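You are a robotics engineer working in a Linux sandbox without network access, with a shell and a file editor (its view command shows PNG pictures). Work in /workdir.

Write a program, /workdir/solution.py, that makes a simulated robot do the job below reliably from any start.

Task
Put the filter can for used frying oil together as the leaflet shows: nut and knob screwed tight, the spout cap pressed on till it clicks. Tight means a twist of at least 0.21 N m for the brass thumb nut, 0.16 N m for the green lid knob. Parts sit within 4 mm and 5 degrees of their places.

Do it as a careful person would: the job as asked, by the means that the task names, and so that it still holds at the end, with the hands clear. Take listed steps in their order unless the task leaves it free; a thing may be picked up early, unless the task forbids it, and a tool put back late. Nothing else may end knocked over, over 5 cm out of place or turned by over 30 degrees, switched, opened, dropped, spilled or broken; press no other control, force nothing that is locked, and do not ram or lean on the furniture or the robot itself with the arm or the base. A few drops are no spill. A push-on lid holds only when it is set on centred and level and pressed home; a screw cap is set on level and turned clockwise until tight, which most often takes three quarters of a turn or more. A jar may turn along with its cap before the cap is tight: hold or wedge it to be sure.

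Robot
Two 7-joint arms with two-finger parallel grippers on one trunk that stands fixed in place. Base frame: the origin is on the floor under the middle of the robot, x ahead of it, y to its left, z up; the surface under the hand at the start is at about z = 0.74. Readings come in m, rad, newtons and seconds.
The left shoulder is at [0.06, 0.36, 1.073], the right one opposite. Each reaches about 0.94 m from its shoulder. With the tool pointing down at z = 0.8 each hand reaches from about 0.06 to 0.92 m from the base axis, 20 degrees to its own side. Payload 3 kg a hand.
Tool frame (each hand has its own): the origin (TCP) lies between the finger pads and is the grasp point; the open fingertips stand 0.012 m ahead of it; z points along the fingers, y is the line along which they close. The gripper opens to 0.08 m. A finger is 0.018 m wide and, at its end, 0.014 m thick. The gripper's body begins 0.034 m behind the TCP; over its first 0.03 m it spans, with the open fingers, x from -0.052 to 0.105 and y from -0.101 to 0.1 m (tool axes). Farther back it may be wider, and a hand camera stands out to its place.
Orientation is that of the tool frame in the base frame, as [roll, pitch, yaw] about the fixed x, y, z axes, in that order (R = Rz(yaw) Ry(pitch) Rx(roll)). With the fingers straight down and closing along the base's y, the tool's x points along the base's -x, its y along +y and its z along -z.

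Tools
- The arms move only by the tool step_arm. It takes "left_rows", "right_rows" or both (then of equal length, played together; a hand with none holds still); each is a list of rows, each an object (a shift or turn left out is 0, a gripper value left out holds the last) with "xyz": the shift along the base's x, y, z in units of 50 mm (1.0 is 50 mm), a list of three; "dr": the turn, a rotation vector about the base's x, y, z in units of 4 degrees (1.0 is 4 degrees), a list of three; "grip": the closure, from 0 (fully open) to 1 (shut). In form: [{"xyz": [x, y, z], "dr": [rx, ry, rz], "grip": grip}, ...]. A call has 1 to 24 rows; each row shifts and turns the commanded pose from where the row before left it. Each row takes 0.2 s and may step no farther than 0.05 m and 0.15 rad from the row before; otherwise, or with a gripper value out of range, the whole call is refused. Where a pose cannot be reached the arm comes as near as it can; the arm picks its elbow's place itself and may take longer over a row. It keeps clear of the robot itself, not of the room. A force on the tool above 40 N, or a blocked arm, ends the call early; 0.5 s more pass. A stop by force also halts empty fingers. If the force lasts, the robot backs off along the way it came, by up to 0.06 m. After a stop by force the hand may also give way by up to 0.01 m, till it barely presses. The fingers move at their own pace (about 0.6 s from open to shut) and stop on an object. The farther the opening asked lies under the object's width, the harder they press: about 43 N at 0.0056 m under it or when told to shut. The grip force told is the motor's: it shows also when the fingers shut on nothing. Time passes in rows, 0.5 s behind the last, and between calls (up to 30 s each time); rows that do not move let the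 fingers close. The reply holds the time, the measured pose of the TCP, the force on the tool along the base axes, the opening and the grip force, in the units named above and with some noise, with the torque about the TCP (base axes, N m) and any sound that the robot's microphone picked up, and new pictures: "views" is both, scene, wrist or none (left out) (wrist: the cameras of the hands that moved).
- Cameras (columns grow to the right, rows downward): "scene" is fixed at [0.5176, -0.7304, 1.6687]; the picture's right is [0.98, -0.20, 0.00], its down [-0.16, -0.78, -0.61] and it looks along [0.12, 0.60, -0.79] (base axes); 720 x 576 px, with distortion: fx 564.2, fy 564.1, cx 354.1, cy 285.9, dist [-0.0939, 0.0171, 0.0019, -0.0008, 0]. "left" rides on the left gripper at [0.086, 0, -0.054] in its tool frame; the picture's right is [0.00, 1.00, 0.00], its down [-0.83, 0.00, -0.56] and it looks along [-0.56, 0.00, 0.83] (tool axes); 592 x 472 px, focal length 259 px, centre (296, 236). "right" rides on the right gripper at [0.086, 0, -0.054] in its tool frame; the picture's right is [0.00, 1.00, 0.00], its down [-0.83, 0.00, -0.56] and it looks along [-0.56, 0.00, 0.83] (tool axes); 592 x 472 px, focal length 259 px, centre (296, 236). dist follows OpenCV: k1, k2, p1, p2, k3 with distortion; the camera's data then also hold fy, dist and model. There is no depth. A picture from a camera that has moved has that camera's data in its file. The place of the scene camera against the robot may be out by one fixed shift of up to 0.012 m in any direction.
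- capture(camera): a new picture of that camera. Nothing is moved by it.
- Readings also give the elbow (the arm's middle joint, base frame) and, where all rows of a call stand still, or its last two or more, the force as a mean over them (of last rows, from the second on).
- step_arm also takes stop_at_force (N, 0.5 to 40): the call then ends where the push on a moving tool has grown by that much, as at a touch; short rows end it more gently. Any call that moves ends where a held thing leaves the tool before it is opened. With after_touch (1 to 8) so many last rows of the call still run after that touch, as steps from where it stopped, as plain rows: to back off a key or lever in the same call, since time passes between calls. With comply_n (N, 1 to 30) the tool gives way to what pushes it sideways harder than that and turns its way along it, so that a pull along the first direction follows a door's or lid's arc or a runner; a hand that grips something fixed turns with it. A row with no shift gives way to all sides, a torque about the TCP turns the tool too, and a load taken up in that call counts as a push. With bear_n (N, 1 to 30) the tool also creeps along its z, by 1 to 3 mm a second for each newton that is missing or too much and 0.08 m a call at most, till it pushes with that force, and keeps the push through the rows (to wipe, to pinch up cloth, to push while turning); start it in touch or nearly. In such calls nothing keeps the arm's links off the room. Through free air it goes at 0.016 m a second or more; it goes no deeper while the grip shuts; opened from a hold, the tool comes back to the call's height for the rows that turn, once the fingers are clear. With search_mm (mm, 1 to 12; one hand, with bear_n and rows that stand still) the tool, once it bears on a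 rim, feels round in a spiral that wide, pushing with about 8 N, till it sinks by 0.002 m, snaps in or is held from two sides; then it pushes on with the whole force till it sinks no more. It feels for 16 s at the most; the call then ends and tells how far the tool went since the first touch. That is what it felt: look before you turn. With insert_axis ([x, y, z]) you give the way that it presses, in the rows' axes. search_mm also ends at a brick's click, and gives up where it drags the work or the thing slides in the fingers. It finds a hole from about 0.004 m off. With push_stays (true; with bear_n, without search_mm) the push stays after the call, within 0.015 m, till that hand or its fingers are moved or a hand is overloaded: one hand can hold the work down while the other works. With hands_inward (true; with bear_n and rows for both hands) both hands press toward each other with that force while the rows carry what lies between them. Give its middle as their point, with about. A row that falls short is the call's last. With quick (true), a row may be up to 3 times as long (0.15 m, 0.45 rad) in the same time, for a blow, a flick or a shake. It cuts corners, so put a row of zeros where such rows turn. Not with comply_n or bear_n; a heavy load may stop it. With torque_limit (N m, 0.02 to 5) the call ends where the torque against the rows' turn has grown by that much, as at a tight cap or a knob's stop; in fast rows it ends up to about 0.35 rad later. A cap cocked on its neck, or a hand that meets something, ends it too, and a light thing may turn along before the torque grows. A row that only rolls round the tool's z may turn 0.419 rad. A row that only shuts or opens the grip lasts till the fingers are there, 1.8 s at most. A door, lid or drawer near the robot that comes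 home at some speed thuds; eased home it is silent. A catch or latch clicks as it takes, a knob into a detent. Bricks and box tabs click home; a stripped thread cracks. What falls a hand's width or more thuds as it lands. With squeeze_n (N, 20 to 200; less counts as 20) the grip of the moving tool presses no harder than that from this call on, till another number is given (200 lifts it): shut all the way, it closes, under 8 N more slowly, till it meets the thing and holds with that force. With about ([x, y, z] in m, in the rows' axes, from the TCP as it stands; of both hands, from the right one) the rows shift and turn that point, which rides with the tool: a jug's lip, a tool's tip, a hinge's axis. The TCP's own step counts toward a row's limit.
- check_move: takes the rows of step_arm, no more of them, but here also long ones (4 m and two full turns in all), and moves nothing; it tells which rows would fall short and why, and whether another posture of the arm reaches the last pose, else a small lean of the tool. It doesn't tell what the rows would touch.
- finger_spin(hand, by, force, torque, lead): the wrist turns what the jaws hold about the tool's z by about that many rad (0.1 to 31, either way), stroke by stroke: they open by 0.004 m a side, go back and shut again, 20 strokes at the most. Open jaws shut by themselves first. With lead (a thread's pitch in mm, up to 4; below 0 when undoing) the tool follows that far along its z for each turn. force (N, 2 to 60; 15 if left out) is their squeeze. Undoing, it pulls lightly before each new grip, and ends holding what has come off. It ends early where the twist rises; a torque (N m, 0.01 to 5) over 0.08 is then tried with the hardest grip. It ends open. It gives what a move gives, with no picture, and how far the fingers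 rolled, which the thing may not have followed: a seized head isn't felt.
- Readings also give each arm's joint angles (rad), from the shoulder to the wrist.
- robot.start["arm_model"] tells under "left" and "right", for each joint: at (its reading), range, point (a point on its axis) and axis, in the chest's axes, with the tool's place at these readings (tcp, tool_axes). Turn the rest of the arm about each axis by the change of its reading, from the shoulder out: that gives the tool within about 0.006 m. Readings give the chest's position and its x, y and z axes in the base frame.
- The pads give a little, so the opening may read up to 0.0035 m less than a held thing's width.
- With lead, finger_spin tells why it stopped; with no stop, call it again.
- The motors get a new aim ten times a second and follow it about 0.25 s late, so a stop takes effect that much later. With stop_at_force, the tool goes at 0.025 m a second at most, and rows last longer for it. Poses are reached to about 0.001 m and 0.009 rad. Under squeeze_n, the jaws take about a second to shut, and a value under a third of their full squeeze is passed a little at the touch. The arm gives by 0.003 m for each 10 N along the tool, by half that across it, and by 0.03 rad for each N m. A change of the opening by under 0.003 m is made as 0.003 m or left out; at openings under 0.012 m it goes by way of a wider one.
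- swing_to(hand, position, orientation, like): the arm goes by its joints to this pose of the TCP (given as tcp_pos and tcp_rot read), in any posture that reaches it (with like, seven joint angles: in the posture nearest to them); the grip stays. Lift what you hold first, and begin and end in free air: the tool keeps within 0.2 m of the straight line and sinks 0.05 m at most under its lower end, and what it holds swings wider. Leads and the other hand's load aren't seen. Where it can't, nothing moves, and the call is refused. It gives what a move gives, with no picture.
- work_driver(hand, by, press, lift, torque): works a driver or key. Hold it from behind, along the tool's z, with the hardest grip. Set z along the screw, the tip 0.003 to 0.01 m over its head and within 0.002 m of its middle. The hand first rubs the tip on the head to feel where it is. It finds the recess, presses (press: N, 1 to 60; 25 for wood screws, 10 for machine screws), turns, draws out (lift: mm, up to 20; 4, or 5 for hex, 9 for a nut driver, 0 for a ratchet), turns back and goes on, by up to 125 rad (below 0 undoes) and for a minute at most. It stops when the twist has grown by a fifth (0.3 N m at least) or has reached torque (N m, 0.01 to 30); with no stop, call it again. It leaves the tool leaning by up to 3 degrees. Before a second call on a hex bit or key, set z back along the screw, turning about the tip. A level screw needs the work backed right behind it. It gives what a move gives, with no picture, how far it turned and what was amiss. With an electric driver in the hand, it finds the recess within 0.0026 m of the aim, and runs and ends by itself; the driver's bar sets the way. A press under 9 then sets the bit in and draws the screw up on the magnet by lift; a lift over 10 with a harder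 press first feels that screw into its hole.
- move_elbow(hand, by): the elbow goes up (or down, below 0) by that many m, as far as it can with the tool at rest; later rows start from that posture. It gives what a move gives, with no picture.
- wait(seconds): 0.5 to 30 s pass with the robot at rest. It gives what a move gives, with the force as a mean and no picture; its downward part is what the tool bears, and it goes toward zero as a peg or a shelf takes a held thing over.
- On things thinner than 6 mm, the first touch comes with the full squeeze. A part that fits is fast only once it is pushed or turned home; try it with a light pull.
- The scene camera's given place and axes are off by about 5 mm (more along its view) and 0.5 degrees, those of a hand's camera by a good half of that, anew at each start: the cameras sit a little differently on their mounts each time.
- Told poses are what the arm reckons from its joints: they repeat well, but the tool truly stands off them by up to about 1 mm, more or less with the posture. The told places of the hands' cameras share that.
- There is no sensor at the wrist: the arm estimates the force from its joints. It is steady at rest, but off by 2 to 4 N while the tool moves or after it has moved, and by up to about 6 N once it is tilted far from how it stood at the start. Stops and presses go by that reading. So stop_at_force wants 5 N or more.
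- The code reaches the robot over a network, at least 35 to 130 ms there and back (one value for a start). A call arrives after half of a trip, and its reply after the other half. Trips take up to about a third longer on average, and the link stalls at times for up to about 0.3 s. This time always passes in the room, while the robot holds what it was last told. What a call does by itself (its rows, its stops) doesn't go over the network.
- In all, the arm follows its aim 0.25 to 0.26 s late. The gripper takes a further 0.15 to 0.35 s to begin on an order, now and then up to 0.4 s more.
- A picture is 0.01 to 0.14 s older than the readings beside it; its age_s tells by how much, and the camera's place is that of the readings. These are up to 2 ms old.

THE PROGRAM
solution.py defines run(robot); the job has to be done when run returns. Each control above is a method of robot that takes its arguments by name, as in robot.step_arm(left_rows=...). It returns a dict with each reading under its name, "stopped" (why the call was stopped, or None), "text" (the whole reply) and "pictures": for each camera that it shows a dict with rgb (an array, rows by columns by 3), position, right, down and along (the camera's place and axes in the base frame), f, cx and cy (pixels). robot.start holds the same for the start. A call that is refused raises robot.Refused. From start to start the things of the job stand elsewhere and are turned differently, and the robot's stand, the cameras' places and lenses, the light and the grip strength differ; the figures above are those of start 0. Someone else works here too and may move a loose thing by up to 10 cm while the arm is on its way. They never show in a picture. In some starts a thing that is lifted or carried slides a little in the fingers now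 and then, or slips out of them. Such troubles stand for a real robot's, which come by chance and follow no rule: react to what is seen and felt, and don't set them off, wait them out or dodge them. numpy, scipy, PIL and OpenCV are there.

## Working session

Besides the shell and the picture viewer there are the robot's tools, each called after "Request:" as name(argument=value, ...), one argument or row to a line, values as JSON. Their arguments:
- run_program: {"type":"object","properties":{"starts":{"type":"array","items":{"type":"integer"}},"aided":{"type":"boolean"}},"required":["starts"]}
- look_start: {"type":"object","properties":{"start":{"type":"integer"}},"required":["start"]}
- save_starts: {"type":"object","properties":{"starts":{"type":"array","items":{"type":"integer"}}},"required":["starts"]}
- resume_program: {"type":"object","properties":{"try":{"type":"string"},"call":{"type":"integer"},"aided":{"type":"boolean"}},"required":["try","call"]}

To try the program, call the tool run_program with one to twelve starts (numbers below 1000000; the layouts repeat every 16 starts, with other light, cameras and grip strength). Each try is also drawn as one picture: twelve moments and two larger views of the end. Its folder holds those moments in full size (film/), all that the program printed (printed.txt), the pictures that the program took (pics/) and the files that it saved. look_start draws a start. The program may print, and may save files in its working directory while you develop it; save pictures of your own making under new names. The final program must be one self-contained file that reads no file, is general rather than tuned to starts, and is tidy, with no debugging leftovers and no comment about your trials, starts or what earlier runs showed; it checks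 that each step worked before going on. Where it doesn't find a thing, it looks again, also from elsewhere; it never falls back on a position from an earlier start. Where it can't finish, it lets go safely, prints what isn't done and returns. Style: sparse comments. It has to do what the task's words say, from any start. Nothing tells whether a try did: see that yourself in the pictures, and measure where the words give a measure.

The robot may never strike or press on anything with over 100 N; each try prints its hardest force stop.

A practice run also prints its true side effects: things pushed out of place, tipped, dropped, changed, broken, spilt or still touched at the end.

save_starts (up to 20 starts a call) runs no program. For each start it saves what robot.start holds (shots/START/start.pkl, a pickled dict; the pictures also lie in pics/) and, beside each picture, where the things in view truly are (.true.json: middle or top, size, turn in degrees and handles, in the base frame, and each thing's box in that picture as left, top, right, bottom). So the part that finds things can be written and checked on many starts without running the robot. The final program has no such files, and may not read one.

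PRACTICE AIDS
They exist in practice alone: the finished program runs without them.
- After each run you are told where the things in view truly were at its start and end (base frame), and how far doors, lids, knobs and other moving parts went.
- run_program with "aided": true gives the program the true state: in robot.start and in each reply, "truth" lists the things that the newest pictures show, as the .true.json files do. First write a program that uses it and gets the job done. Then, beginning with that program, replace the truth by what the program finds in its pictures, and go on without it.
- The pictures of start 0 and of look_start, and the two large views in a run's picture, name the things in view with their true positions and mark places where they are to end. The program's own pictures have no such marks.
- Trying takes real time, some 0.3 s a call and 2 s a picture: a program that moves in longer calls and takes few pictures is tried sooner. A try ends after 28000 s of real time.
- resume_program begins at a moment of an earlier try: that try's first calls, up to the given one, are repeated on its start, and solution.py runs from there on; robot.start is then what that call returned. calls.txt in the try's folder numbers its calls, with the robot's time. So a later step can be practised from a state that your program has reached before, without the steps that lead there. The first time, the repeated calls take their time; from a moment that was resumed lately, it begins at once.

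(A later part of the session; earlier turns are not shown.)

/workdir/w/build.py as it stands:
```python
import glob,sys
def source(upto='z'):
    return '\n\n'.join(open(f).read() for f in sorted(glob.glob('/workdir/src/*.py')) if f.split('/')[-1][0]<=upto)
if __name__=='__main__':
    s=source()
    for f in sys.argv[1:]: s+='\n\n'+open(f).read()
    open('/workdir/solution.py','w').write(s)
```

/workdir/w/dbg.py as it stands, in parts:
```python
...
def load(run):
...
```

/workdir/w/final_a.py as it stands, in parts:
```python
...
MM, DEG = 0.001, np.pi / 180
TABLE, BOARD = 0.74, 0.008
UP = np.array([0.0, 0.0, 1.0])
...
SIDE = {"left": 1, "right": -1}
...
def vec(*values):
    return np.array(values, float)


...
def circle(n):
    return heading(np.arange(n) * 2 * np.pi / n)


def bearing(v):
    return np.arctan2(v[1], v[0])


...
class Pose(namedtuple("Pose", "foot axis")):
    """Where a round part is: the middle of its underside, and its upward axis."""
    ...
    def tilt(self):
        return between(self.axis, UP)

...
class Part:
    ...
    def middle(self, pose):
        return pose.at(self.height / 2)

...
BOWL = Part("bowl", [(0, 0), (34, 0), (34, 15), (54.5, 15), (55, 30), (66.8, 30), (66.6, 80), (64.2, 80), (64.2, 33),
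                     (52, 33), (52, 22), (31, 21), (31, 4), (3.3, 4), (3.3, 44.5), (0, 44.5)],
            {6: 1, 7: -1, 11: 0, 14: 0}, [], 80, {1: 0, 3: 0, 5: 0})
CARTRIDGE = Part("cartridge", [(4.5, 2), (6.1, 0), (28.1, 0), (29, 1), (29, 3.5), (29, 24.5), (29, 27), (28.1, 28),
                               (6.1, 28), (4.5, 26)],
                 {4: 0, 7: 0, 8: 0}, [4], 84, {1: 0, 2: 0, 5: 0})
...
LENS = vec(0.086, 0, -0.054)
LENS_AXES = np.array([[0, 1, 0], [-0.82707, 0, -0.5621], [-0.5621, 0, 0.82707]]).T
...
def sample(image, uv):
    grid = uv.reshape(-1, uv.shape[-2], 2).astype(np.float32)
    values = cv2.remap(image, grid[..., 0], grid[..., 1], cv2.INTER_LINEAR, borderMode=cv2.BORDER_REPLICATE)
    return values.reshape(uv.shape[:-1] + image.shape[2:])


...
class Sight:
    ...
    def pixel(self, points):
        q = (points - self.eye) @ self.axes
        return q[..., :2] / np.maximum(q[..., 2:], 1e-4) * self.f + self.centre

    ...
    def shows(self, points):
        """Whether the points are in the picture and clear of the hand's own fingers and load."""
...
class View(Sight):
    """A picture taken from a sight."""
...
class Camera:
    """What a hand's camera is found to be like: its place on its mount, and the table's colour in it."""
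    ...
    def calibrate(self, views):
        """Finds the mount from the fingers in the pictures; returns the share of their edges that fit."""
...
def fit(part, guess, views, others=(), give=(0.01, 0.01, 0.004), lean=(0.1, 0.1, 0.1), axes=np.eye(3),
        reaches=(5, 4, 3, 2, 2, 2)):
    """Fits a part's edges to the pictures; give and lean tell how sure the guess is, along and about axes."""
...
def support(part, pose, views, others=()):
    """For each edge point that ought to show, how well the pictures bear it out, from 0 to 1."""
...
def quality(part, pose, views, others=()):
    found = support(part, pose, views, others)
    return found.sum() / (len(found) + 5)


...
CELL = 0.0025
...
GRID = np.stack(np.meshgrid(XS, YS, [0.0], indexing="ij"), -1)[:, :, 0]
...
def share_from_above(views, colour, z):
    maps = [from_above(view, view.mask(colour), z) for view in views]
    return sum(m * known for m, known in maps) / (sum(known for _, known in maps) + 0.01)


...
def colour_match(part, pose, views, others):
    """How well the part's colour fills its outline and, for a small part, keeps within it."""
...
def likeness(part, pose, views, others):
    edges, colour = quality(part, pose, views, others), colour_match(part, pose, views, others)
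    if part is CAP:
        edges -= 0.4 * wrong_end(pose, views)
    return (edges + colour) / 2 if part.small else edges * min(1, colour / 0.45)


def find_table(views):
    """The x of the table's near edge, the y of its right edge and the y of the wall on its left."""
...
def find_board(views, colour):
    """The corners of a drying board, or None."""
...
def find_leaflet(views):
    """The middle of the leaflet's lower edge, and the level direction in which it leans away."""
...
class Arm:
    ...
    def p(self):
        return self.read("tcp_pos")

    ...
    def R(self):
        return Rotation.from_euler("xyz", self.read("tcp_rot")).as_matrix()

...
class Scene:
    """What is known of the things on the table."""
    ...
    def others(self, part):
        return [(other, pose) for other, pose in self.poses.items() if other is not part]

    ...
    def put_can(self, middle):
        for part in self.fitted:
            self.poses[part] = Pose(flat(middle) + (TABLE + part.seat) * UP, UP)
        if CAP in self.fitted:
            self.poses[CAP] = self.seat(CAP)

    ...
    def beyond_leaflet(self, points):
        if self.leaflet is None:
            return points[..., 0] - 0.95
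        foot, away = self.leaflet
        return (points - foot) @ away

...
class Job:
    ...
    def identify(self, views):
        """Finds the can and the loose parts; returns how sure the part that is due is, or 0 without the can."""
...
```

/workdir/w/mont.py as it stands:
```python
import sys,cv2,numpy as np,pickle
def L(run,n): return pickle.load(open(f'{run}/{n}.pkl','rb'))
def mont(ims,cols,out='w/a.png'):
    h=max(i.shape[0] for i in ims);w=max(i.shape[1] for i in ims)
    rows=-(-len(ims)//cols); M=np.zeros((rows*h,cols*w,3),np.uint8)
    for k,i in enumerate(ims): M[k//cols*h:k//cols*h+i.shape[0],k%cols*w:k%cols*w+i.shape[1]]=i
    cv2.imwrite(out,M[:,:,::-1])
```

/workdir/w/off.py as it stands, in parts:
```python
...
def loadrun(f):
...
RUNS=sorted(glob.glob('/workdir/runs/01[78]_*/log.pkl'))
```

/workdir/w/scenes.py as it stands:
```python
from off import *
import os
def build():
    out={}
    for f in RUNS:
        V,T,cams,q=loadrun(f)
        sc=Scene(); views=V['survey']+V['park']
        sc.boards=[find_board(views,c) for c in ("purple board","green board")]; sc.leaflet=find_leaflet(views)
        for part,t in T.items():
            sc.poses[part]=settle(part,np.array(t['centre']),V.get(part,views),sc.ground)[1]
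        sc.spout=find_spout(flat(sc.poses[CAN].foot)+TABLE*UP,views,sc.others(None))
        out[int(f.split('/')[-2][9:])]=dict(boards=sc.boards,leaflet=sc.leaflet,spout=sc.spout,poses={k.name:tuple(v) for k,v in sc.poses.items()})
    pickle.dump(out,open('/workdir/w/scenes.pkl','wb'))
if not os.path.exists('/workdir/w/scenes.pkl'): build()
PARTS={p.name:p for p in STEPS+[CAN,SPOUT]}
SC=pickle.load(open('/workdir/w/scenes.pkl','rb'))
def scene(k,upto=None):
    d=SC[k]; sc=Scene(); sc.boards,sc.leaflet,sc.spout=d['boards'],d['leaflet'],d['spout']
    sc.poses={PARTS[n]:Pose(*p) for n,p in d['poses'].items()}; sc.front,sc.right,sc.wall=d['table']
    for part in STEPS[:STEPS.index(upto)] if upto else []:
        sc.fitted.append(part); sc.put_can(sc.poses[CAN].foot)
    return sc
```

View /workdir/w/a.png

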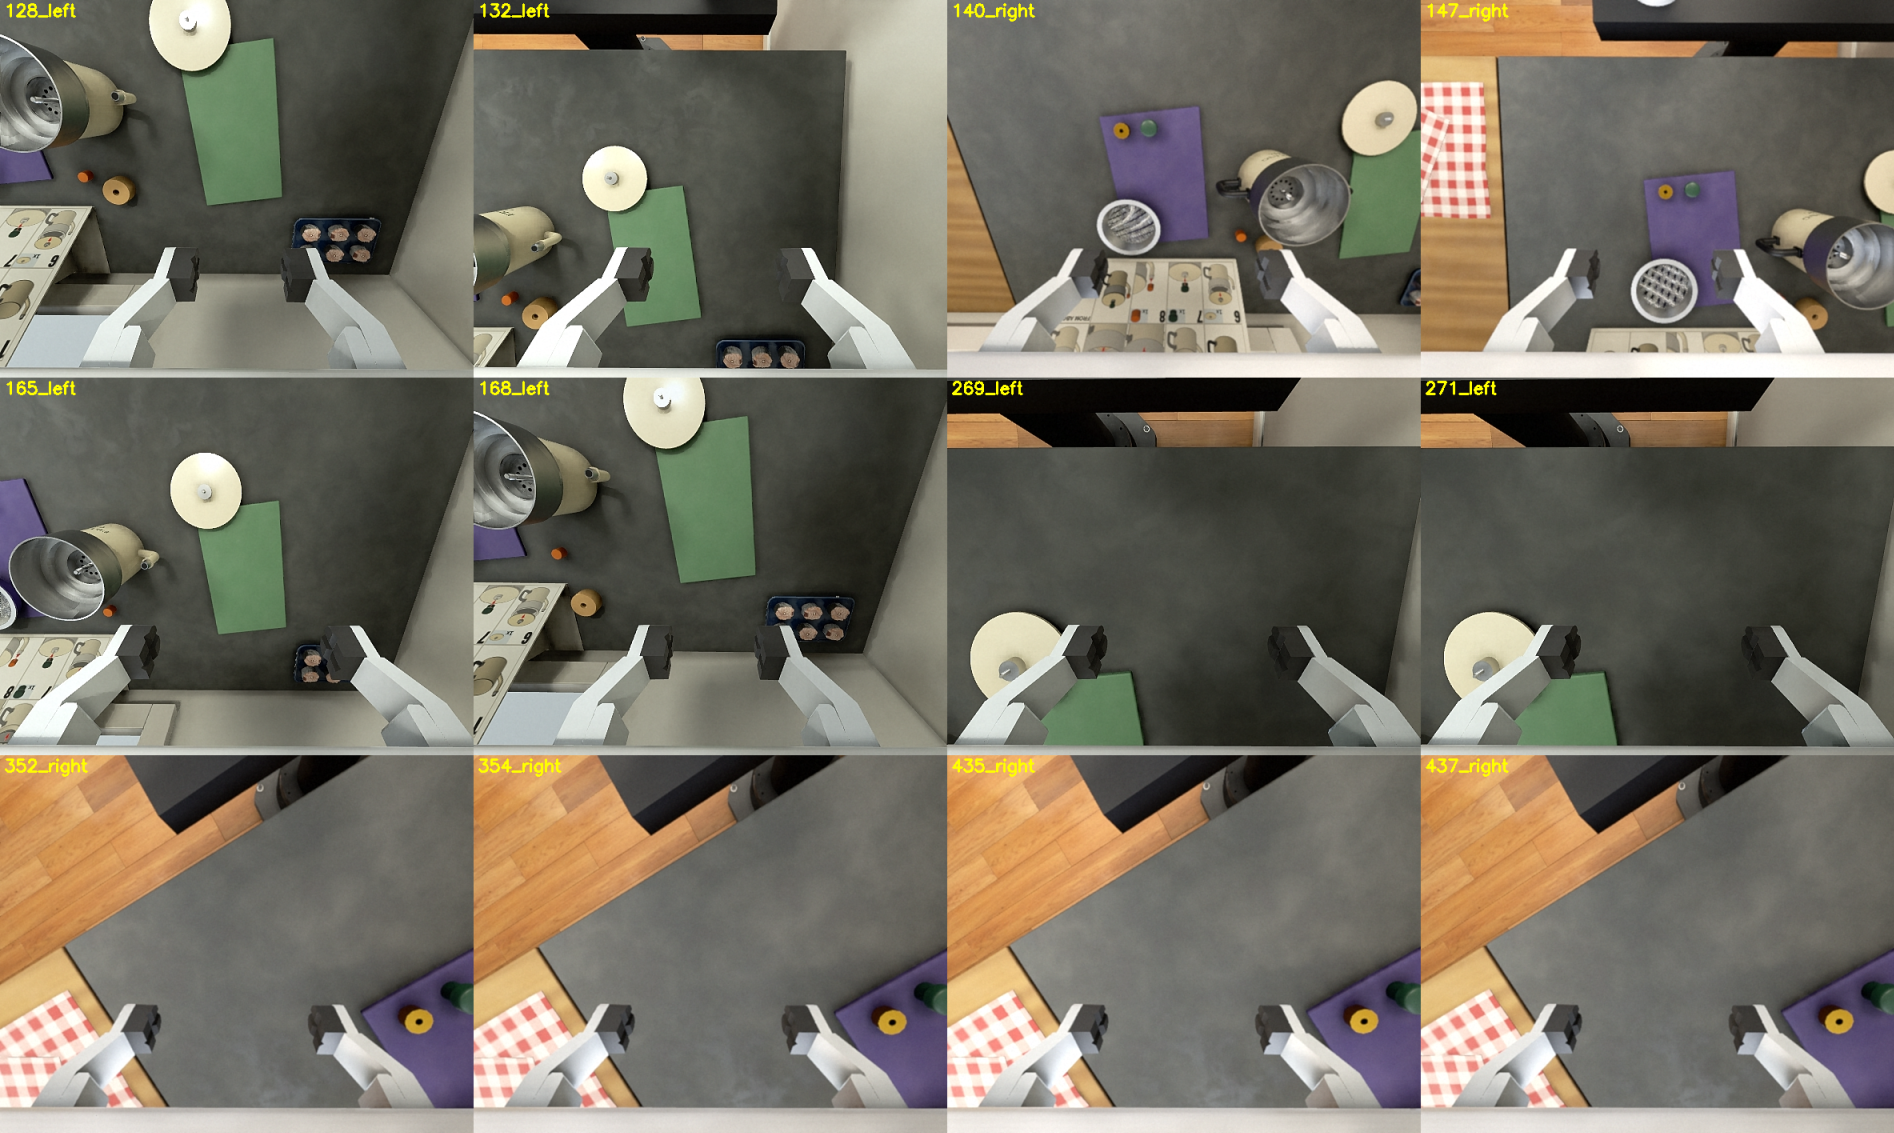

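```bash
cd /workdir; python - <<'E'
import glob,json
for f in sorted(glob.glob('shots/*/pics/*.true.json'))[:40]:
    d=json.load(open(f))
    th=d if isinstance(d,list) else d.get('things',d)
    for t in th:
        if 'leaflet' in t['name']: print(f,t); break
E
cat > w/pics.py <<'E'
from off import *
import json,os
def picviews(run,openings=None):
    fs=[f for f in sorted(glob.glob(f'/workdir/runs/{run}/pics/*.png'),key=lambda f:int(os.path.basename(f).split('_')[0])) if not os.path.basename(f).startswith('000')]
    cams={}
    def get(name,opening=.08):
        f=f'/workdir/runs/{run}/pics/{name}.png'; j=json.load(open(f[:-4]+'.json')); h=name.split('_')[1]
        rgb=cv2.imread(f)[...,::-1].copy()
        if h not in cams: cams[h]=Camera(dict(f=j['f'],cx=j['cx'],cy=j['cy'],rgb=rgb))
        A=np.array([j['right'],j['down'],j['along']]).T; R=Rotation.from_matrix(A@LENS_AXES.T).as_matrix(); p=np.array(j['position'])-R@LENS
        if opening is None:
            opening={(.7,.24):.04,(.53,.36):.06}.get((round(p[0],2),round(abs(p[1]),2)),.08)
        v=View(rgb,cams[h],p,R,opening); v.rgb=rgb; v.name=name; return v
    return [os.path.basename(f)[:-4] for f in fs],get,cams
E
cd w; cat > t105.py <<'E'
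from pics import *
names,get,cams=picviews('048_start105')
def six(i): return [get(n,o) for n,o in zip(names[i:i+6],[.08,.04,.06]*2)]
first=six(0)
for v in first: print(v.name,v.tool[0]*1000)
for h in SIDE: print(cams[h].calibrate([v for v in first if v.camera is cams[h]]))
sc=Scene(); sc.boards=[find_board(first,c) for c in ('purple board','green board')]; sc.leaflet=find_leaflet(first); sc.front,sc.right,sc.wall=find_table(first)
print(sc.leaflet[0]*1000,sc.leaflet[1],sc.front,sc.right,sc.wall, sc.beyond_leaflet(vec(.877,-.044,.754)))
E
python t105.py
```

```text
shots/11/pics/000_left.true.json {'name': 'filter can leaflet', 'centre': [0.93, -0.348, 0.873], 'size': [0.42, 0.193, 0.265], 'yaw': -90.0, 'tilt': 0, 'foot_top_z': [0.74, 1.005], 'box': [0, 245, 170, 444]}
shots/11/pics/000_right.true.json {'name': 'filter can leaflet', 'centre': [0.93, -0.348, 0.873], 'size': [0.42, 0.193, 0.265], 'yaw': -90.0, 'tilt': 0, 'foot_top_z': [0.74, 1.005], 'box': [133, 284, 443, 472]}
shots/11/pics/000_scene.true.json {'name': 'filter can leaflet', 'centre': [0.93, -0.348, 0.873], 'size': [0.42, 0.193, 0.265], 'yaw': -90.0, 'tilt': 0, 'foot_top_z': [0.74, 1.005], 'box': [452, 159, 730, 437]}
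shots/12/pics/000_left.true.json {'name': 'filter can leaflet', 'centre': [0.934, -0.137, 0.873], 'size': [0.42, 0.193, 0.265], 'yaw': -90.0, 'tilt': 0, 'foot_top_z': [0.74, 1.005], 'box': [0, 325, 222, 433]}
shots/12/pics/000_right.true.json {'name': 'filter can leaflet', 'centre': [0.934, -0.137, 0.873], 'size': [0.42, 0.193, 0.265], 'yaw': -90.0, 'tilt': 0, 'foot_top_z': [0.74, 1.005], 'box': [146, 253, 432, 444]}
shots/12/pics/000_scene.true.json {'name': 'filter can leaflet', 'centre': [0.934, -0.137, 0.873], 'size': [0.42, 0.193, 0.265], 'yaw': -90.0, 'tilt': 0, 'foot_top_z': [0.74, 1.005], 'box': [434, 115, 726, 470]}
shots/15/pics/000_left.true.json {'name': 'filter can leaflet', 'centre': [0.929, -0.15, 0.873], 'size': [0.42, 0.193, 0.265], 'yaw': -89.0, 'tilt': 0, 'foot_top_z': [0.74, 1.005], 'box': [0, 275, 153, 444]}
shots/15/pics/000_right.true.json {'name': 'filter can leaflet', 'centre': [0.929, -0.15, 0.873], 'size': [0.42, 0.193, 0.265], 'yaw': -89.0, 'tilt': 0, 'foot_top_z': [0.74, 1.005], 'box': [139, 254, 467, 465]}
shots/15/pics/000_scene.true.json {'name': 'filter can leaflet', 'centre': [0.929, -0.15, 0.873], 'size': [0.42, 0.193, 0.265], 'yaw': -89.0, 'tilt': 0, 'foot_top_z': [0.74, 1.005], 'box': [480, 145, 728, 452]}
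shots/17/pics/000_left.true.json {'name': 'filter can leaflet', 'centre': [0.93, -0.248, 0.873], 'size': [0.42, 0.193, 0.265], 'yaw': -90.0, 'tilt': 0, 'foot_top_z': [0.74, 1.005], 'box': [0, 305, 203, 462]}
shots/17/pics/000_right.true.json {'name': 'filter can leaflet', 'centre': [0.93, -0.248, 0.873], 'size': [0.42, 0.193, 0.265], 'yaw': -90.0, 'tilt': 0, 'foot_top_z': [0.74, 1.005], 'box': [212, 253, 476, 438]}
shots/17/pics/000_scene.true.json {'name': 'filter can leaflet', 'centre': [0.93, -0.248, 0.873], 'size': [0.42, 0.193, 0.265], 'yaw': -90.0, 'tilt': 0, 'foot_top_z': [0.74, 1.005], 'box': [462, 162, 730, 447]}
005_left [ 560.17  219.88 1100.79]
008_left [ 700.69  239.76 1100.8 ]
013_left [ 530.51  360.44 1100.84]
023_right [ 559.09 -220.27 1099.59]
026_right [ 699.68 -240.58 1099.89]
030_right [ 529.31 -360.14 1100.56]
0.8994708994708994
0.8862433862433863
[ 837.5 -307.5  740. ] [1. 0. 0.] 0.23250000000000004 -0.7025000000000021 0.6374999999999693 0.039499999999999424
```

```bash
cd /workdir/w; cat >> t105.py <<'E'
class J(Job):
    def __init__(s): s.arms={}; s.scene=sc; s.fastened=set(); s.sightings={}
job=J()
print(job.identify(first), {p.name:np.round(p.middle(q)*1000) for p,q in sc.poses.items()})
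sc.fitted.append(BOWL); sc.put_can(vec(.617,-.041,0)); 
i=names.index('165_left'); print(names[i:i+60])
for i0,n in ((i,6),(i,12),(i,18)):
    vs=[get(n,None) for n in names[i0:i0+n]]
    t=time.time(); s=job.identify(vs); q=sc.poses[CARTRIDGE]; print(n,round(s,2),np.round(CARTRIDGE.middle(q)*1000),q.tilt()/DEG, time.time()-t)
    tr=Pose(vec(.877,-.044,.74),UP); tr=fit(CARTRIDGE,tr,vs); print('  true', likeness(CARTRIDGE,tr,vs,sc.others(CARTRIDGE)), tr.foot*1000)
    print('  false', quality(CARTRIDGE,q,vs,sc.others(CARTRIDGE)), colour_match(CARTRIDGE,q,vs,sc.others(CARTRIDGE)),[(v.name,len(support(CARTRIDGE,q,[v]))) for v in vs if v.shows(CARTRIDGE.middle(q)[None])[0]])
E
python t105.py
```

```text
005_left [ 560.17  219.88 1100.79]
008_left [ 700.69  239.76 1100.8 ]
013_left [ 530.51  360.44 1100.84]
023_right [ 559.09 -220.27 1099.59]
026_right [ 699.68 -240.58 1099.89]
030_right [ 529.31 -360.14 1100.56]
0.8994708994708994
0.8862433862433863
[ 837.5 -307.5  740. ] [1. 0. 0.] 0.23250000000000004 -0.7025000000000021 0.6374999999999693 0.039499999999999424
0.8294183639621949 {'sieve': array([ 727., -344.,  761.]), 'lid': array([498., 157., 761.]), 'bowl': array([686., 312., 789.]), 'can': array([651., -13., 795.]), 'cartridge': array([791., -16., 755.]), 'knob': array([ 511., -287.,  763.]), 'nut': array([ 516., -342.,  757.]), 'cap': array([761., -85., 749.])}
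['165_left', '168_left', '173_left', '180_right', '183_right', '187_right', '192_left', '195_left', '200_right', '203_right', '206_right', '208_right', '213_left', '216_left', '221_left', '228_right', '231_right', '234_right', '239_left', '242_left', '246_left', '253_right', '257_right', '260_right', '269_left', '271_left', '277_left', '280_left', '283_left', '287_left', '295_right', '298_right', '301_right', '306_left', '309_left', '314_right', '317_right', '319_right', '321_right', '326_left', '330_left', '335_left', '341_right', '344_right', '347_right', '352_right', '354_right', '359_right', '364_left', '367_left', '372_left', '379_right', '382_right', '385_right', '390_left', '393_left', '398_right', '401_right', '403_right', '405_right']
6 0.57 [234.   2. 769.] 59.39889732408721 57.86753177642822
  true 0.7212810497324877 [877.12 -45.12 740.33]
  false 0.7075583950113558 0.4773967042294435 [('173_left', 25), ('187_right', 25)]
12 0.54 [ 234. -416.  770.] 57.57895008245286 113.49738812446594
  true 0.7339671080658718 [875.99 -45.6  740.69]
  false 0.5685561103145149 0.5453505553864502 [('187_right', 56), ('195_left', 26), ('203_right', 45)]
18 0.47 [ 234. -416.  770.] 57.57895008245286 136.54685878753662
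  true 0.713789045320933 [876.51 -45.69 740.75]
  false 0.47420580143733304 0.5048662112090192 [('187_right', 56), ('195_left', 26), ('203_right', 45), ('228_right', 40)]
```

```bash
cd /workdir/w; cat > t2.py <<'E'
from pics import *
names,get,cams=picviews('048_start105')
first=[get(n,o) for n,o in zip(names[:6],[.08,.04,.06]*2)]
for h in SIDE: cams[h].calibrate([v for v in first if v.camera is cams[h]])
foot,away=find_leaflet(first)
out=[]
for n in ['168_left','192_left','239_left','246_left','200_right','183_right']:
    v=get(n,None); c=v.pixel(vec(.88,-.08,.78)); half=90; z=600/2/half
    M=np.array([[z,0,-(c[0]-half)*z],[0,z,-(c[1]-half)*z]])
    im=cv2.warpAffine(v.rgb,M,(600,600),flags=cv2.INTER_CUBIC)
    e=foot+.21*np.cross(UP,away)
    pts=[e,e+.193*away,e+.153*away+.265*UP]
    for a,b in zip(pts,pts[1:]+pts[:1]):
        for t in np.linspace(0,1,15):
            q=v.pixel(a+t*(b-a))@M[:,:2].T+M[:,2]; cv2.circle(im,(int(q[0]),int(q[1])),2,(255,0,0),-1)
    cv2.putText(im,n,(5,20),0,.7,(255,255,0),2); out.append(im)
cv2.imwrite('a.png',np.vstack([np.hstack(out[:3]),np.hstack(out[3:])])[...,::-1])
E
python t2.py
```

```text
(no output)
```

View /workdir/w/a.png

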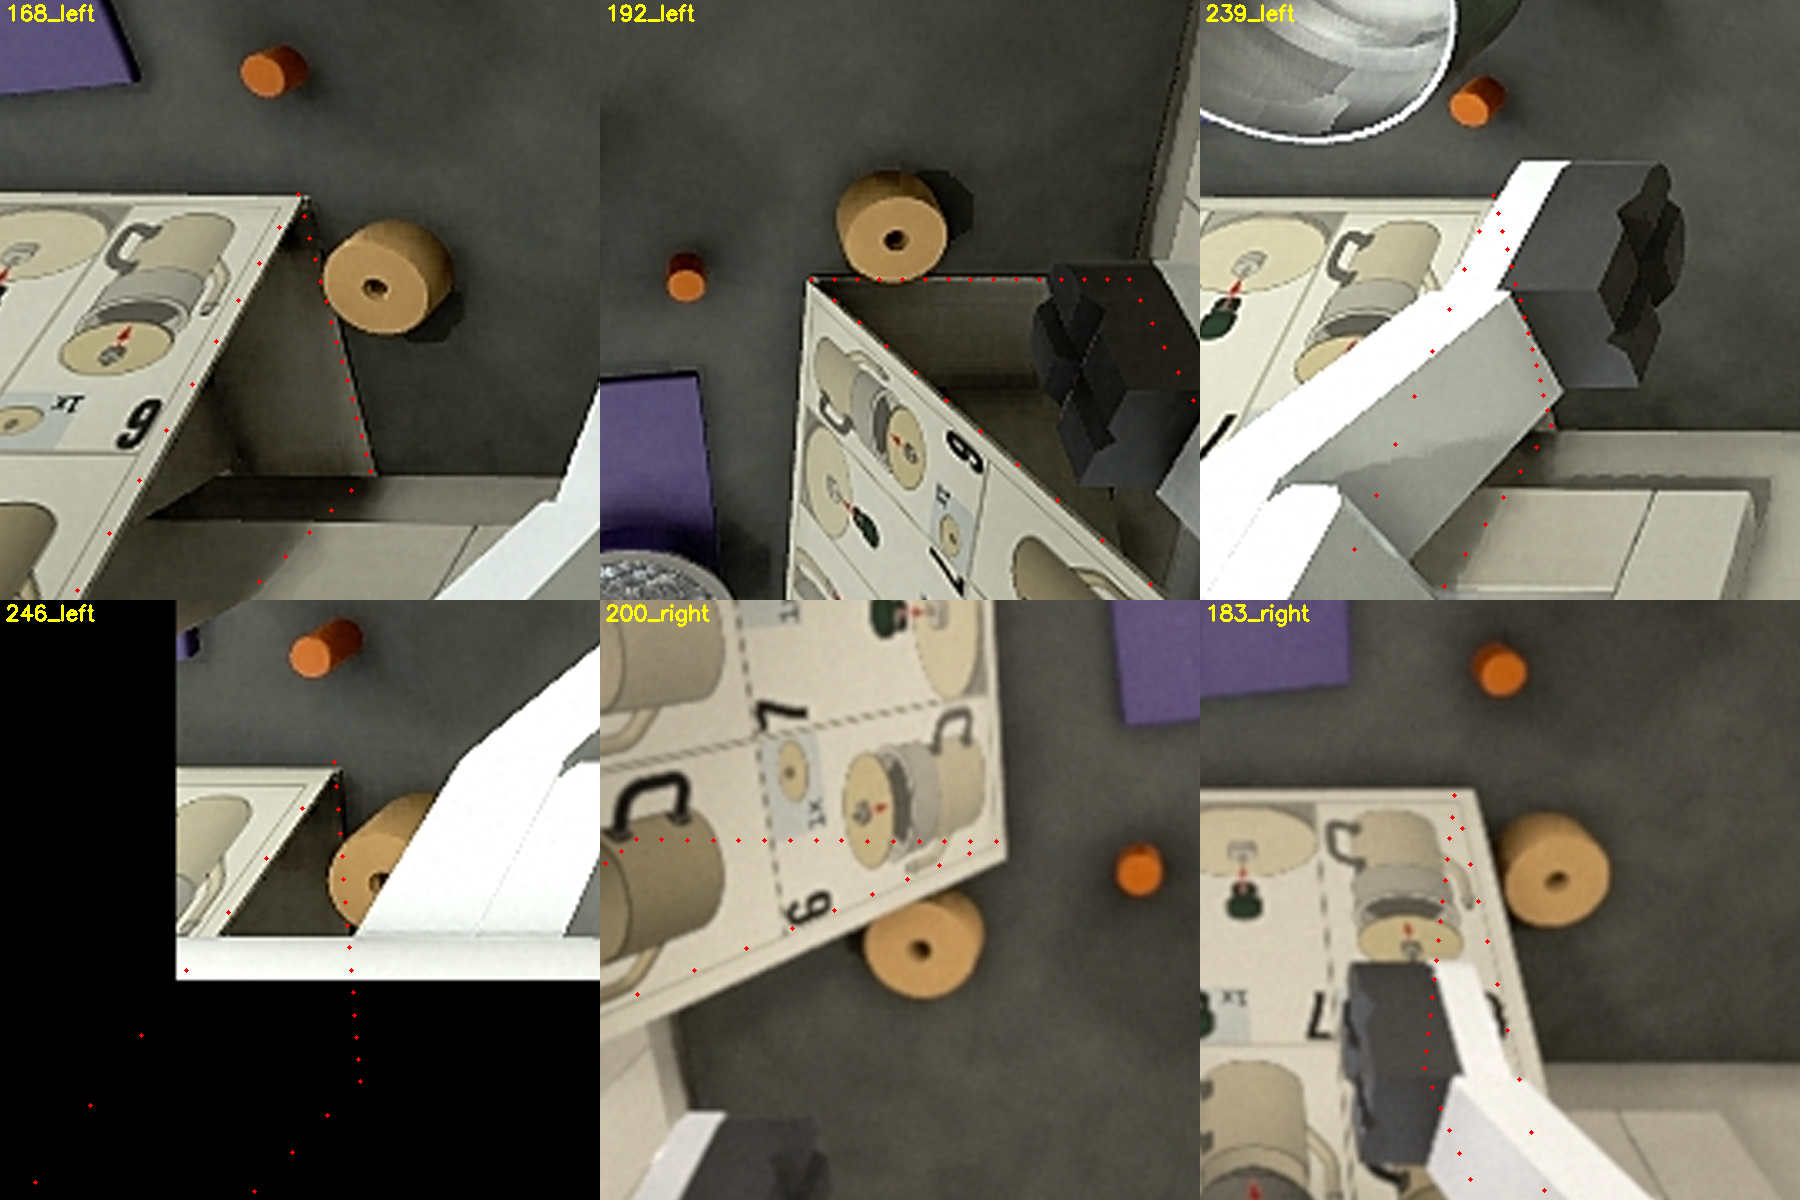

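```bash
cd /workdir/w; cat mc.py; echo ------; cat mc2.py; echo -----; cat plantest.py; ls ../runs/01[78]_*/log.pkl | wc -l; ls ../runs/*/dbg.pkl | wc -l
```

```text
from scenes import *
class FA:
    def __init__(s,name): s.name=name; s.opening=.08; s.load=None; s.R=DOWN; s.camera=Camera(dict(f=259,cx=296,cy=236,rgb=np.zeros((472,592,3))))
def moved(k,part,seed):
    rng=np.random.default_rng(seed)
    for _ in range(200):
        sc=scene(k,part); d=heading(rng.uniform(0,2*np.pi))*rng.uniform(.06,.1); turn=rot(rng.uniform(-.25,.25)*UP)
        can=rng.random()<.35
        if can:
            sc.spout=turn@sc.spout; sc.shift_can(d); sc.put_can(sc.poses[CAN].foot)
            if cKDTree(flat(sc.rest_cloud())).query(flat(sc.can_cloud()))[0].min()<.004: continue
            if sc.ground(sc.poses[CAN].foot[None])[0]>TABLE: continue
        else:
            ps=sc.poses[part]; m=part.middle(ps)+d; axis=turn@ps.axis if ps.tilt()>.5 else UP
            g=sc.ground(m+part.radius*circle(16))
            if np.ptp(g) and part.small: continue
            ps=Pose(m-axis*part.height/2,axis); ps=Pose(ps.foot+(g.max()-part.lowest(ps))*UP,axis); sc.poses[part]=ps
            c=sc.cloud(part); c=c[(c[:,2]>TABLE+.0065)&(c[:,2]<.86)]
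            if norm(flat(c-m),axis=1).min()<part.radius+.006 or m[0]<sc.front+part.radius or sc.beyond_leaflet(m)>-part.radius and abs(m[1]-sc.leaflet[0][1])<.27: continue
            if any(norm(flat(o.foot-m))<q.radius for q,o in sc.others(part)): continue
        return sc,('can' if can else 'self')+str(np.round(d[:2]*100))
    return None,''
def solve(sc,part):
    s=''
    for n in range(5):
        pl=Planner(sc,sc.cloud(part)); plan=pl.take(part)
        if not plan:
            sh=Planner(sc,sc.cloud()).freeing_shift(part)
            s+=f' SLIDE{sh}'
            if sh is None: return s+' FAIL'
            sc.shift_can(sh); continue
        s+=f' {plan.name[0]}{lean_of(plan.hold)/DEG:.0f} c{plan.cost:.1f}'
        if Planner(sc,sc.cloud()).vantage(FA(plan.name),part,sc.poses[part],[],TABLE+.06,.55) is None: s+=' NOVIEW'
        hold=pinched(part,plan.hold)
        if pl.put_in(plan.name,part,hold)[1] is not None:
            if part is CAP and Planner(sc,sc.cloud(part)).slide(0*UP,[OTHER[plan.name]]) is None: s+=' NOHANDLE FAIL'
            return s
        c,(p,R)=pl.put_down(plan.name,part,hold,pl.good_spots(part)); ps=hold.out_of(p,R); spot=flat(part.middle(ps)); spot=spot+sc.ground(spot[None])[0]*UP
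        s+=f' >{ps.tilt()/DEG:.0f}@{spot[:2]}'; sc.poses[part]=Pose(spot,UP)
    return s+' FAIL'
if __name__=='__main__':
    for seed in range(int(sys.argv[1]),int(sys.argv[2]),2):
        k,part=seed//2%16,STEPS[seed%7]
        sc,what=moved(k,part,seed)
        if sc is None: continue
        t0=time.process_time(); m=part.middle(sc.poses[part]); c=sc.poses[CAN].foot.copy()
        print(seed,'L',k,part.name,what,m[:2],int(sc.poses[part].tilt()/DEG),'can',c[:2],'|',solve(sc,part),f'{time.process_time()-t0:.0f}s',flush=True)
------
from mc import *
def lying(seed):
    rng=np.random.default_rng(seed); part=[CARTRIDGE,NUT,KNOB,CAP][seed%4]; sc=scene(seed//4%16,part)
    for _ in range(200):
        m=vec(rng.uniform(.42,.75),rng.uniform(-.35,.3),0)
        g=sc.ground(m+(part.radius+.005)*circle(16)); c=sc.cloud(part); c=c[c[:,2]>TABLE+.0065]
        if np.ptp(g) or norm(flat(c-m),axis=1).min()<part.radius+.02 or any(norm(flat(o.foot-m))<q.radius for q,o in sc.others(part)): continue
        way=heading(rng.uniform(0,2*np.pi))
        axis=-UP if part is not CARTRIDGE and rng.random()<.5 else unit(way+.25*UP*(part is KNOB))
        sc.poses[part]=at_spot(part,axis,m+TABLE*UP,g[0]); return sc,part
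for seed in range(int(sys.argv[1]),int(sys.argv[2]),1):
    sc,part=lying(seed); pose=sc.poses[part]; t0=time.process_time()
    pl=Planner(sc,sc.cloud(part)); plan=pl.take(part); s='NONE'
    if plan:
        hold=pinched(part,plan.hold); s=f'{plan.name[0]}{lean_of(plan.hold)/DEG:.0f} c{plan.cost:.0f}'
        if pl.put_in(plan.name,part,hold)[1] is None:
            c,(p,R)=pl.put_down(plan.name,part,hold,pl.good_spots(part)); s+=f' >{hold.out_of(p,R).tilt()/DEG:.0f}'
    print(seed,part.name[:4],int(pose.tilt()/DEG),s,flush=True)
-----
from scenes import *
for k in (map(int,sys.argv[1:]) if sys.argv[1:] else sorted(SC)):
    sc=scene(k); out=[]
    for part in STEPS:
        t0=time.process_time(); s=part.name[:4]
        for n in range(4):
            pl=Planner(sc,sc.cloud(part)); plan=pl.take(part)
            if not plan:
                sh=Planner(sc,sc.cloud()).freeing_shift(part)
                s+=f' SLIDE{sh}'
                if sh is None: break
                sc.shift_can(sh); continue
            s+=f' {plan.name[0]}{lean_of(plan.hold)/DEG:.0f} c{plan.cost:.1f}'
            if pl.put_in(plan.name,part,plan.hold)[1] is not None: break
            c,(p,R)=pl.put_down(plan.name,part,plan.hold,pl.good_spots(part)); ps=plan.hold.out_of(p,R); spot=flat(part.middle(ps)); spot=spot+sc.ground(spot[None])[0]*UP
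            s+=f' >{ps.tilt()/DEG:.0f}@{spot[:2]}'; sc.poses[part]=Pose(spot,UP)
        out.append(s+f' {time.process_time()-t0:.0f}s')
        sc.fitted.append(part); sc.put_can(sc.poses[CAN].foot)
    print(k,' | '.join(out),flush=True)
12
95
```

```bash
cd /workdir/w; cat scenes.py; cat > t3.py <<'E'
from off import *
for f in RUNS:
    log=pickle.load(open(f,'rb')); tr=None
    for tag,r in log:
        for t in r['truth']:
            if 'leaflet' in t['name']: tr=t
    V,T,cams,q=loadrun(f)
    lf=find_leaflet(V['survey'][:6] if len(V['survey'])>6 else V['survey'])
    print(f.split('/')[-2],len(V['survey']),tr and (tr['centre'],tr['yaw'],tr['size']),lf and (lf[0]*1000,round(bearing(lf[1])/DEG)))
E
python t3.py
```

```text
from off import *
import os
def build():
    out={}
    for f in RUNS:
        V,T,cams,q=loadrun(f)
        sc=Scene(); views=V['survey']+V['park']
        sc.boards=[find_board(views,c) for c in ("purple board","green board")]; sc.leaflet=find_leaflet(views)
        for part,t in T.items():
            sc.poses[part]=settle(part,np.array(t['centre']),V.get(part,views),sc.ground)[1]
        sc.spout=find_spout(flat(sc.poses[CAN].foot)+TABLE*UP,views,sc.others(None))
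        out[int(f.split('/')[-2][9:])]=dict(boards=sc.boards,leaflet=sc.leaflet,spout=sc.spout,poses={k.name:tuple(v) for k,v in sc.poses.items()})
    pickle.dump(out,open('/workdir/w/scenes.pkl','wb'))
if not os.path.exists('/workdir/w/scenes.pkl'): build()
PARTS={p.name:p for p in STEPS+[CAN,SPOUT]}
SC=pickle.load(open('/workdir/w/scenes.pkl','rb'))
def scene(k,upto=None):
    d=SC[k]; sc=Scene(); sc.boards,sc.leaflet,sc.spout=d['boards'],d['leaflet'],d['spout']
    sc.poses={PARTS[n]:Pose(*p) for n,p in d['poses'].items()}; sc.front,sc.right,sc.wall=d['table']
    for part in STEPS[:STEPS.index(upto)] if upto else []:
        sc.fitted.append(part); sc.put_can(sc.poses[CAN].foot)
    return sc
017_start2 4 ([0.927, -0.367, 0.873], -89.0, [0.42, 0.193, 0.265]) (array([ 835. , -377.5,  740. ]), 0)
018_start0 4 ([1.031, -0.348, 0.873], -89.0, [0.42, 0.193, 0.265]) (array([ 940. , -357.5,  740. ]), 1)
018_start1 4 ([0.93, -0.248, 0.873], -90.0, [0.42, 0.193, 0.265]) (array([ 837.5, -257.5,  740. ]), 0)
018_start10 4 ([0.93, -0.248, 0.873], -90.0, [0.42, 0.193, 0.265]) (array([ 837.5, -257.5,  740. ]), 0)
018_start12 4 ([0.934, -0.137, 0.873], -90.0, [0.42, 0.193, 0.265]) (array([ 842.5, -147.5,  740. ]), 0)
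018_start13 4 ([0.981, -0.185, 0.873], -91.0, [0.42, 0.193, 0.265]) (array([ 887.5, -187.5,  740. ]), -1)
018_start14 4 ([0.98, -0.298, 0.873], -90.0, [0.42, 0.193, 0.265]) (array([ 890. , -307.5,  740. ]), 0)
018_start15 4 ([0.929, -0.15, 0.873], -89.0, [0.42, 0.193, 0.265]) (array([ 835. , -157.5,  740. ]), 1)
018_start3 4 ([0.98, -0.298, 0.873], -90.0, [0.42, 0.193, 0.265]) (array([ 890. , -307.5,  740. ]), 0)
018_start5 4 ([0.93, -0.298, 0.873], -90.0, [0.42, 0.193, 0.265]) (array([ 837.5, -307.5,  740. ]), 0)
018_start7 4 ([1.033, -0.257, 0.873], -89.0, [0.42, 0.193, 0.265]) (array([ 937.5, -267.5,  740. ]), 0)
018_start8 4 ([0.976, -0.246, 0.873], -92.0, [0.42, 0.193, 0.265]) (array([ 882.5, -237.5,  740. ]), -2)
```

```bash
cd /workdir/w; cat > t3.py <<'E'
from dbg import *
import sys
TR={0:(1.031,-.348),1:(.93,-.248),2:(.927,-.367),3:(.98,-.298),4:(.923,-.316),5:(.93,-.298),7:(1.033,-.257),8:(.976,-.246),10:(.93,-.248),11:(.93,-.348),12:(.934,-.137),13:(.981,-.185),14:(.98,-.298),15:(.929,-.15)}
def refine(views,foot,away):
    paper = np.float32(share_from_above(views, "paper", TABLE))
    aside=np.cross(UP,away); s=np.arange(-100,101)*CELL
    prof=sample(paper, ((foot + s[None,:,None]*aside + vec(.003,.006)[:,None,None] * away - GRID[0, 0]) / CELL)[..., 1::-1]).mean(0)
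    sc=np.convolve(prof,np.ones(169),'valid'); sc2=np.convolve(prof,np.r_[-np.ones(6),np.ones(6),np.zeros(157),np.ones(6),-np.ones(6)],'valid')
    return (sc.argmax()-16)*CELL,(sc2.argmax()-10)*CELL,prof
ims=[]
for f in sorted(glob.glob('/workdir/runs/04[37]_*/dbg.pkl')+glob.glob('/workdir/runs/03[0-9]_*/dbg.pkl')):
    run=f.split('/')[-2]; k=int(run.split('start')[1])%16
    try: V,d=load(run)
    except AssertionError: continue
    if len(V)<6 or not V[0].e['tag'].startswith('survey') or d['log'][0]['t']>30: continue
    vs=[V[i] for i in range(6)]
    foot,away=find_leaflet(vs); a,b,prof=refine(vs,foot,away)
    t=TR.get(k,(np.nan,np.nan)); y=t[1]-.0925*np.sin(bearing(away))
    print(run,k,'old',np.round((foot[:2]-[t[0]-.0925,y])*1000,1),'box',round((foot[1]+a-y)*1000,1),'ends',round((foot[1]+b-y)*1000,1),round(bearing(away)/DEG),flush=True)
E
timeout 550 python t3.py
```

```text
031_start16 0 old [ 1.5 -7.9] box -0.4 ends -0.4 1
031_start17 1 old [0.  0.5] box -4.5 ends -4.5 0
031_start18 2 old [  0.5 -18.9] box -8.9 ends -8.9 1
031_start19 3 old [0.  0.5] box 3.0 ends 0.5 0
031_start21 5 old [ 0.  -9.5] box -2.0 ends -2.0 0
031_start23 7 old [ 2.  -8.9] box -3.9 ends -3.9 1
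031_start24 8 old [1.5 5.3] box 2.8 ends 2.8 -2
031_start25 9 old [nan nan] box nan ends nan 0
031_start26 10 old [0.  0.5] box 0.5 ends 0.5 0
031_start28 12 old [ 1.  -0.5] box -3.0 ends -0.5 0
031_start29 13 old [-1.  -4.1] box 0.9 ends 0.9 -1
031_start31 15 old [-1.5 -5.9] box -0.9 ends -0.9 1
032_start24 8 old [-1.  -4.7] box 0.3 ends 0.3 -2
032_start25 9 old [nan nan] box nan ends nan 0
032_start28 12 old [ 1.  -0.5] box -3.0 ends -0.5 0
032_start32 0 old [ 4.  -7.9] box -2.9 ends -0.4 1
038_start33 1 old [ 2.5 -9.5] box -2.0 ends -2.0 0
038_start34 2 old [ -2.  -28.9] box -6.4 ends -6.4 1
038_start35 3 old [ 2.5 -9.5] box 0.5 ends 0.5 0
038_start36 4 old [-0.5 -4.7] box -4.7 ends -4.7 -2
038_start37 5 old [ 2.5 -9.5] box -2.0 ends -2.0 0
038_start38 6 old [nan nan] box nan ends nan 0
038_start39 7 old [  2.  -10.5] box -0.5 ends -0.5 0
038_start42 10 old [ 2.5 -9.5] box -4.5 ends -4.5 0
038_start43 11 old [-2.5 -9.5] box -4.5 ends -4.5 0
038_start45 13 old [ 4.  -4.1] box -1.6 ends -1.6 -1
038_start46 14 old [ 2.5 -9.5] box 0.5 ends 0.5 0
038_start47 15 old [-1.5 -5.9] box -0.9 ends -0.9 1
039_start34 2 old [ -2.  -18.9] box -8.9 ends -8.9 1
039_start47 15 old [-1.5 -5.9] box -3.4 ends -3.4 1
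039_start48 0 old [  1.5 -17.9] box -7.9 ends -7.9 1
039_start49 1 old [-2.5 -9.5] box -4.5 ends -4.5 0
039_start50 2 old [-2.  -8.9] box -6.4 ends -6.4 1
039_start51 3 old [ 0.  -9.5] box -2.0 ends -2.0 0
039_start52 4 old [-0.5 -3.1] box -3.1 ends -0.6 -1
039_start53 5 old [ 0.  -9.5] box -2.0 ends -2.0 0
039_start56 8 old [-1.   5.3] box 0.3 ends 0.3 -2
039_start58 10 old [ 0.  -9.5] box -2.0 ends -2.0 0
039_start60 12 old [ 1.  -0.5] box -0.5 ends -0.5 0
039_start61 13 old [ 1.5 -4.1] box -1.6 ends -4.1 -1
043_start54 6 old [nan nan] box nan ends nan 0
043_start55 7 old [ -0.5 -10.5] box -0.5 ends -0.5 0
043_start57 9 old [nan nan] box nan ends nan 0
043_start59 11 old [-2.5 -9.5] box -4.5 ends -4.5 0
043_start62 14 old [ 0.  -9.5] box -2.0 ends -2.0 0
043_start63 15 old [-1.5 -5.9] box -0.9 ends -0.9 1
043_start64 0 old [ 1.5 -7.9] box -7.9 ends -7.9 1
043_start65 1 old [ 2.5 -9.5] box -2.0 ends -2.0 0
043_start66 2 old [ 0.5 -8.9] box -6.4 ends -6.4 1Traceback (most recent call last):
  File "/workdir/w/t3.py", line 17, in <module>
    foot,away=find_leaflet(vs); a,b,prof=refine(vs,foot,away)
    ^^^^^^^^^
TypeError: cannot unpack non-iterable NoneType object
```

```bash
cd /workdir/w; python - <<'E'
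import glob,pickle,numpy as np
for f in sorted(glob.glob('/workdir/runs/04[37]_*/dbg.pkl')+glob.glob('/workdir/runs/03[0-9]_*/dbg.pkl')):
    d=pickle.load(open(f,'rb'))
    if d['leaflet'] is None or len(d['boards'])<2: print(f,d['leaflet'],len(d['boards']))
E
ls -d ../runs/043*
```

```text
../runs/043_start54
../runs/043_start55
../runs/043_start57
../runs/043_start59
../runs/043_start62
../runs/043_start63
../runs/043_start64
../runs/043_start65
../runs/043_start66
../runs/043_start67
../runs/043_start69
../runs/043_start77
```

```bash
cd /workdir/w; cat > t4.py <<'E'
from dbg import *
V,d=load('043_start67'); vs=[V[i] for i in range(6)]
print(d['leaflet'],[ (e['tag'],e['t']) for e in d['log'][:14]], d['cams'])
print(find_leaflet(vs))
paper=np.float32(share_from_above(vs,'paper',TABLE))
im=np.uint8(paper*255)[::-1,::-1]; im=cv2.resize(cv2.cvtColor(im,cv2.COLOR_GRAY2RGB),(592*2,472*2*360//472*1+0))
top=np.hstack([vs[3].rgb,vs[4].rgb])
cv2.imwrite('a.png',np.vstack([top,im])[...,::-1])
E
python t4.py
```

```text
(array([ 0.89, -0.31,  0.74]), array([1., 0., 0.])) [('survey ', 7.5), ('survey ', 11.7), ('survey ', 18.4), ('survey ', 30.6), ('survey ', 34.8), ('survey ', 39.4), ('pick bowl', 70.2), ('pick bowl', 75.7), ('pick bowl', 86.5), ('pick bowl', 98.1), ('pick bowl', 101.0), ('put_in left', 107.0), ('check_fitted left bowl', 129.5), ('check_fitted left bowl', 135.3)] {'left': (array([ 0.  ,  0.  , -0.  , -0.01, -0.  , -0.  ]), array([82.36, 84.41, 80.95], dtype=float32)), 'right': (array([ 0.  , -0.  , -0.  , -0.  ,  0.01, -0.  ]), array([89.18, 91.64, 91.4 ], dtype=float32))}
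None
```

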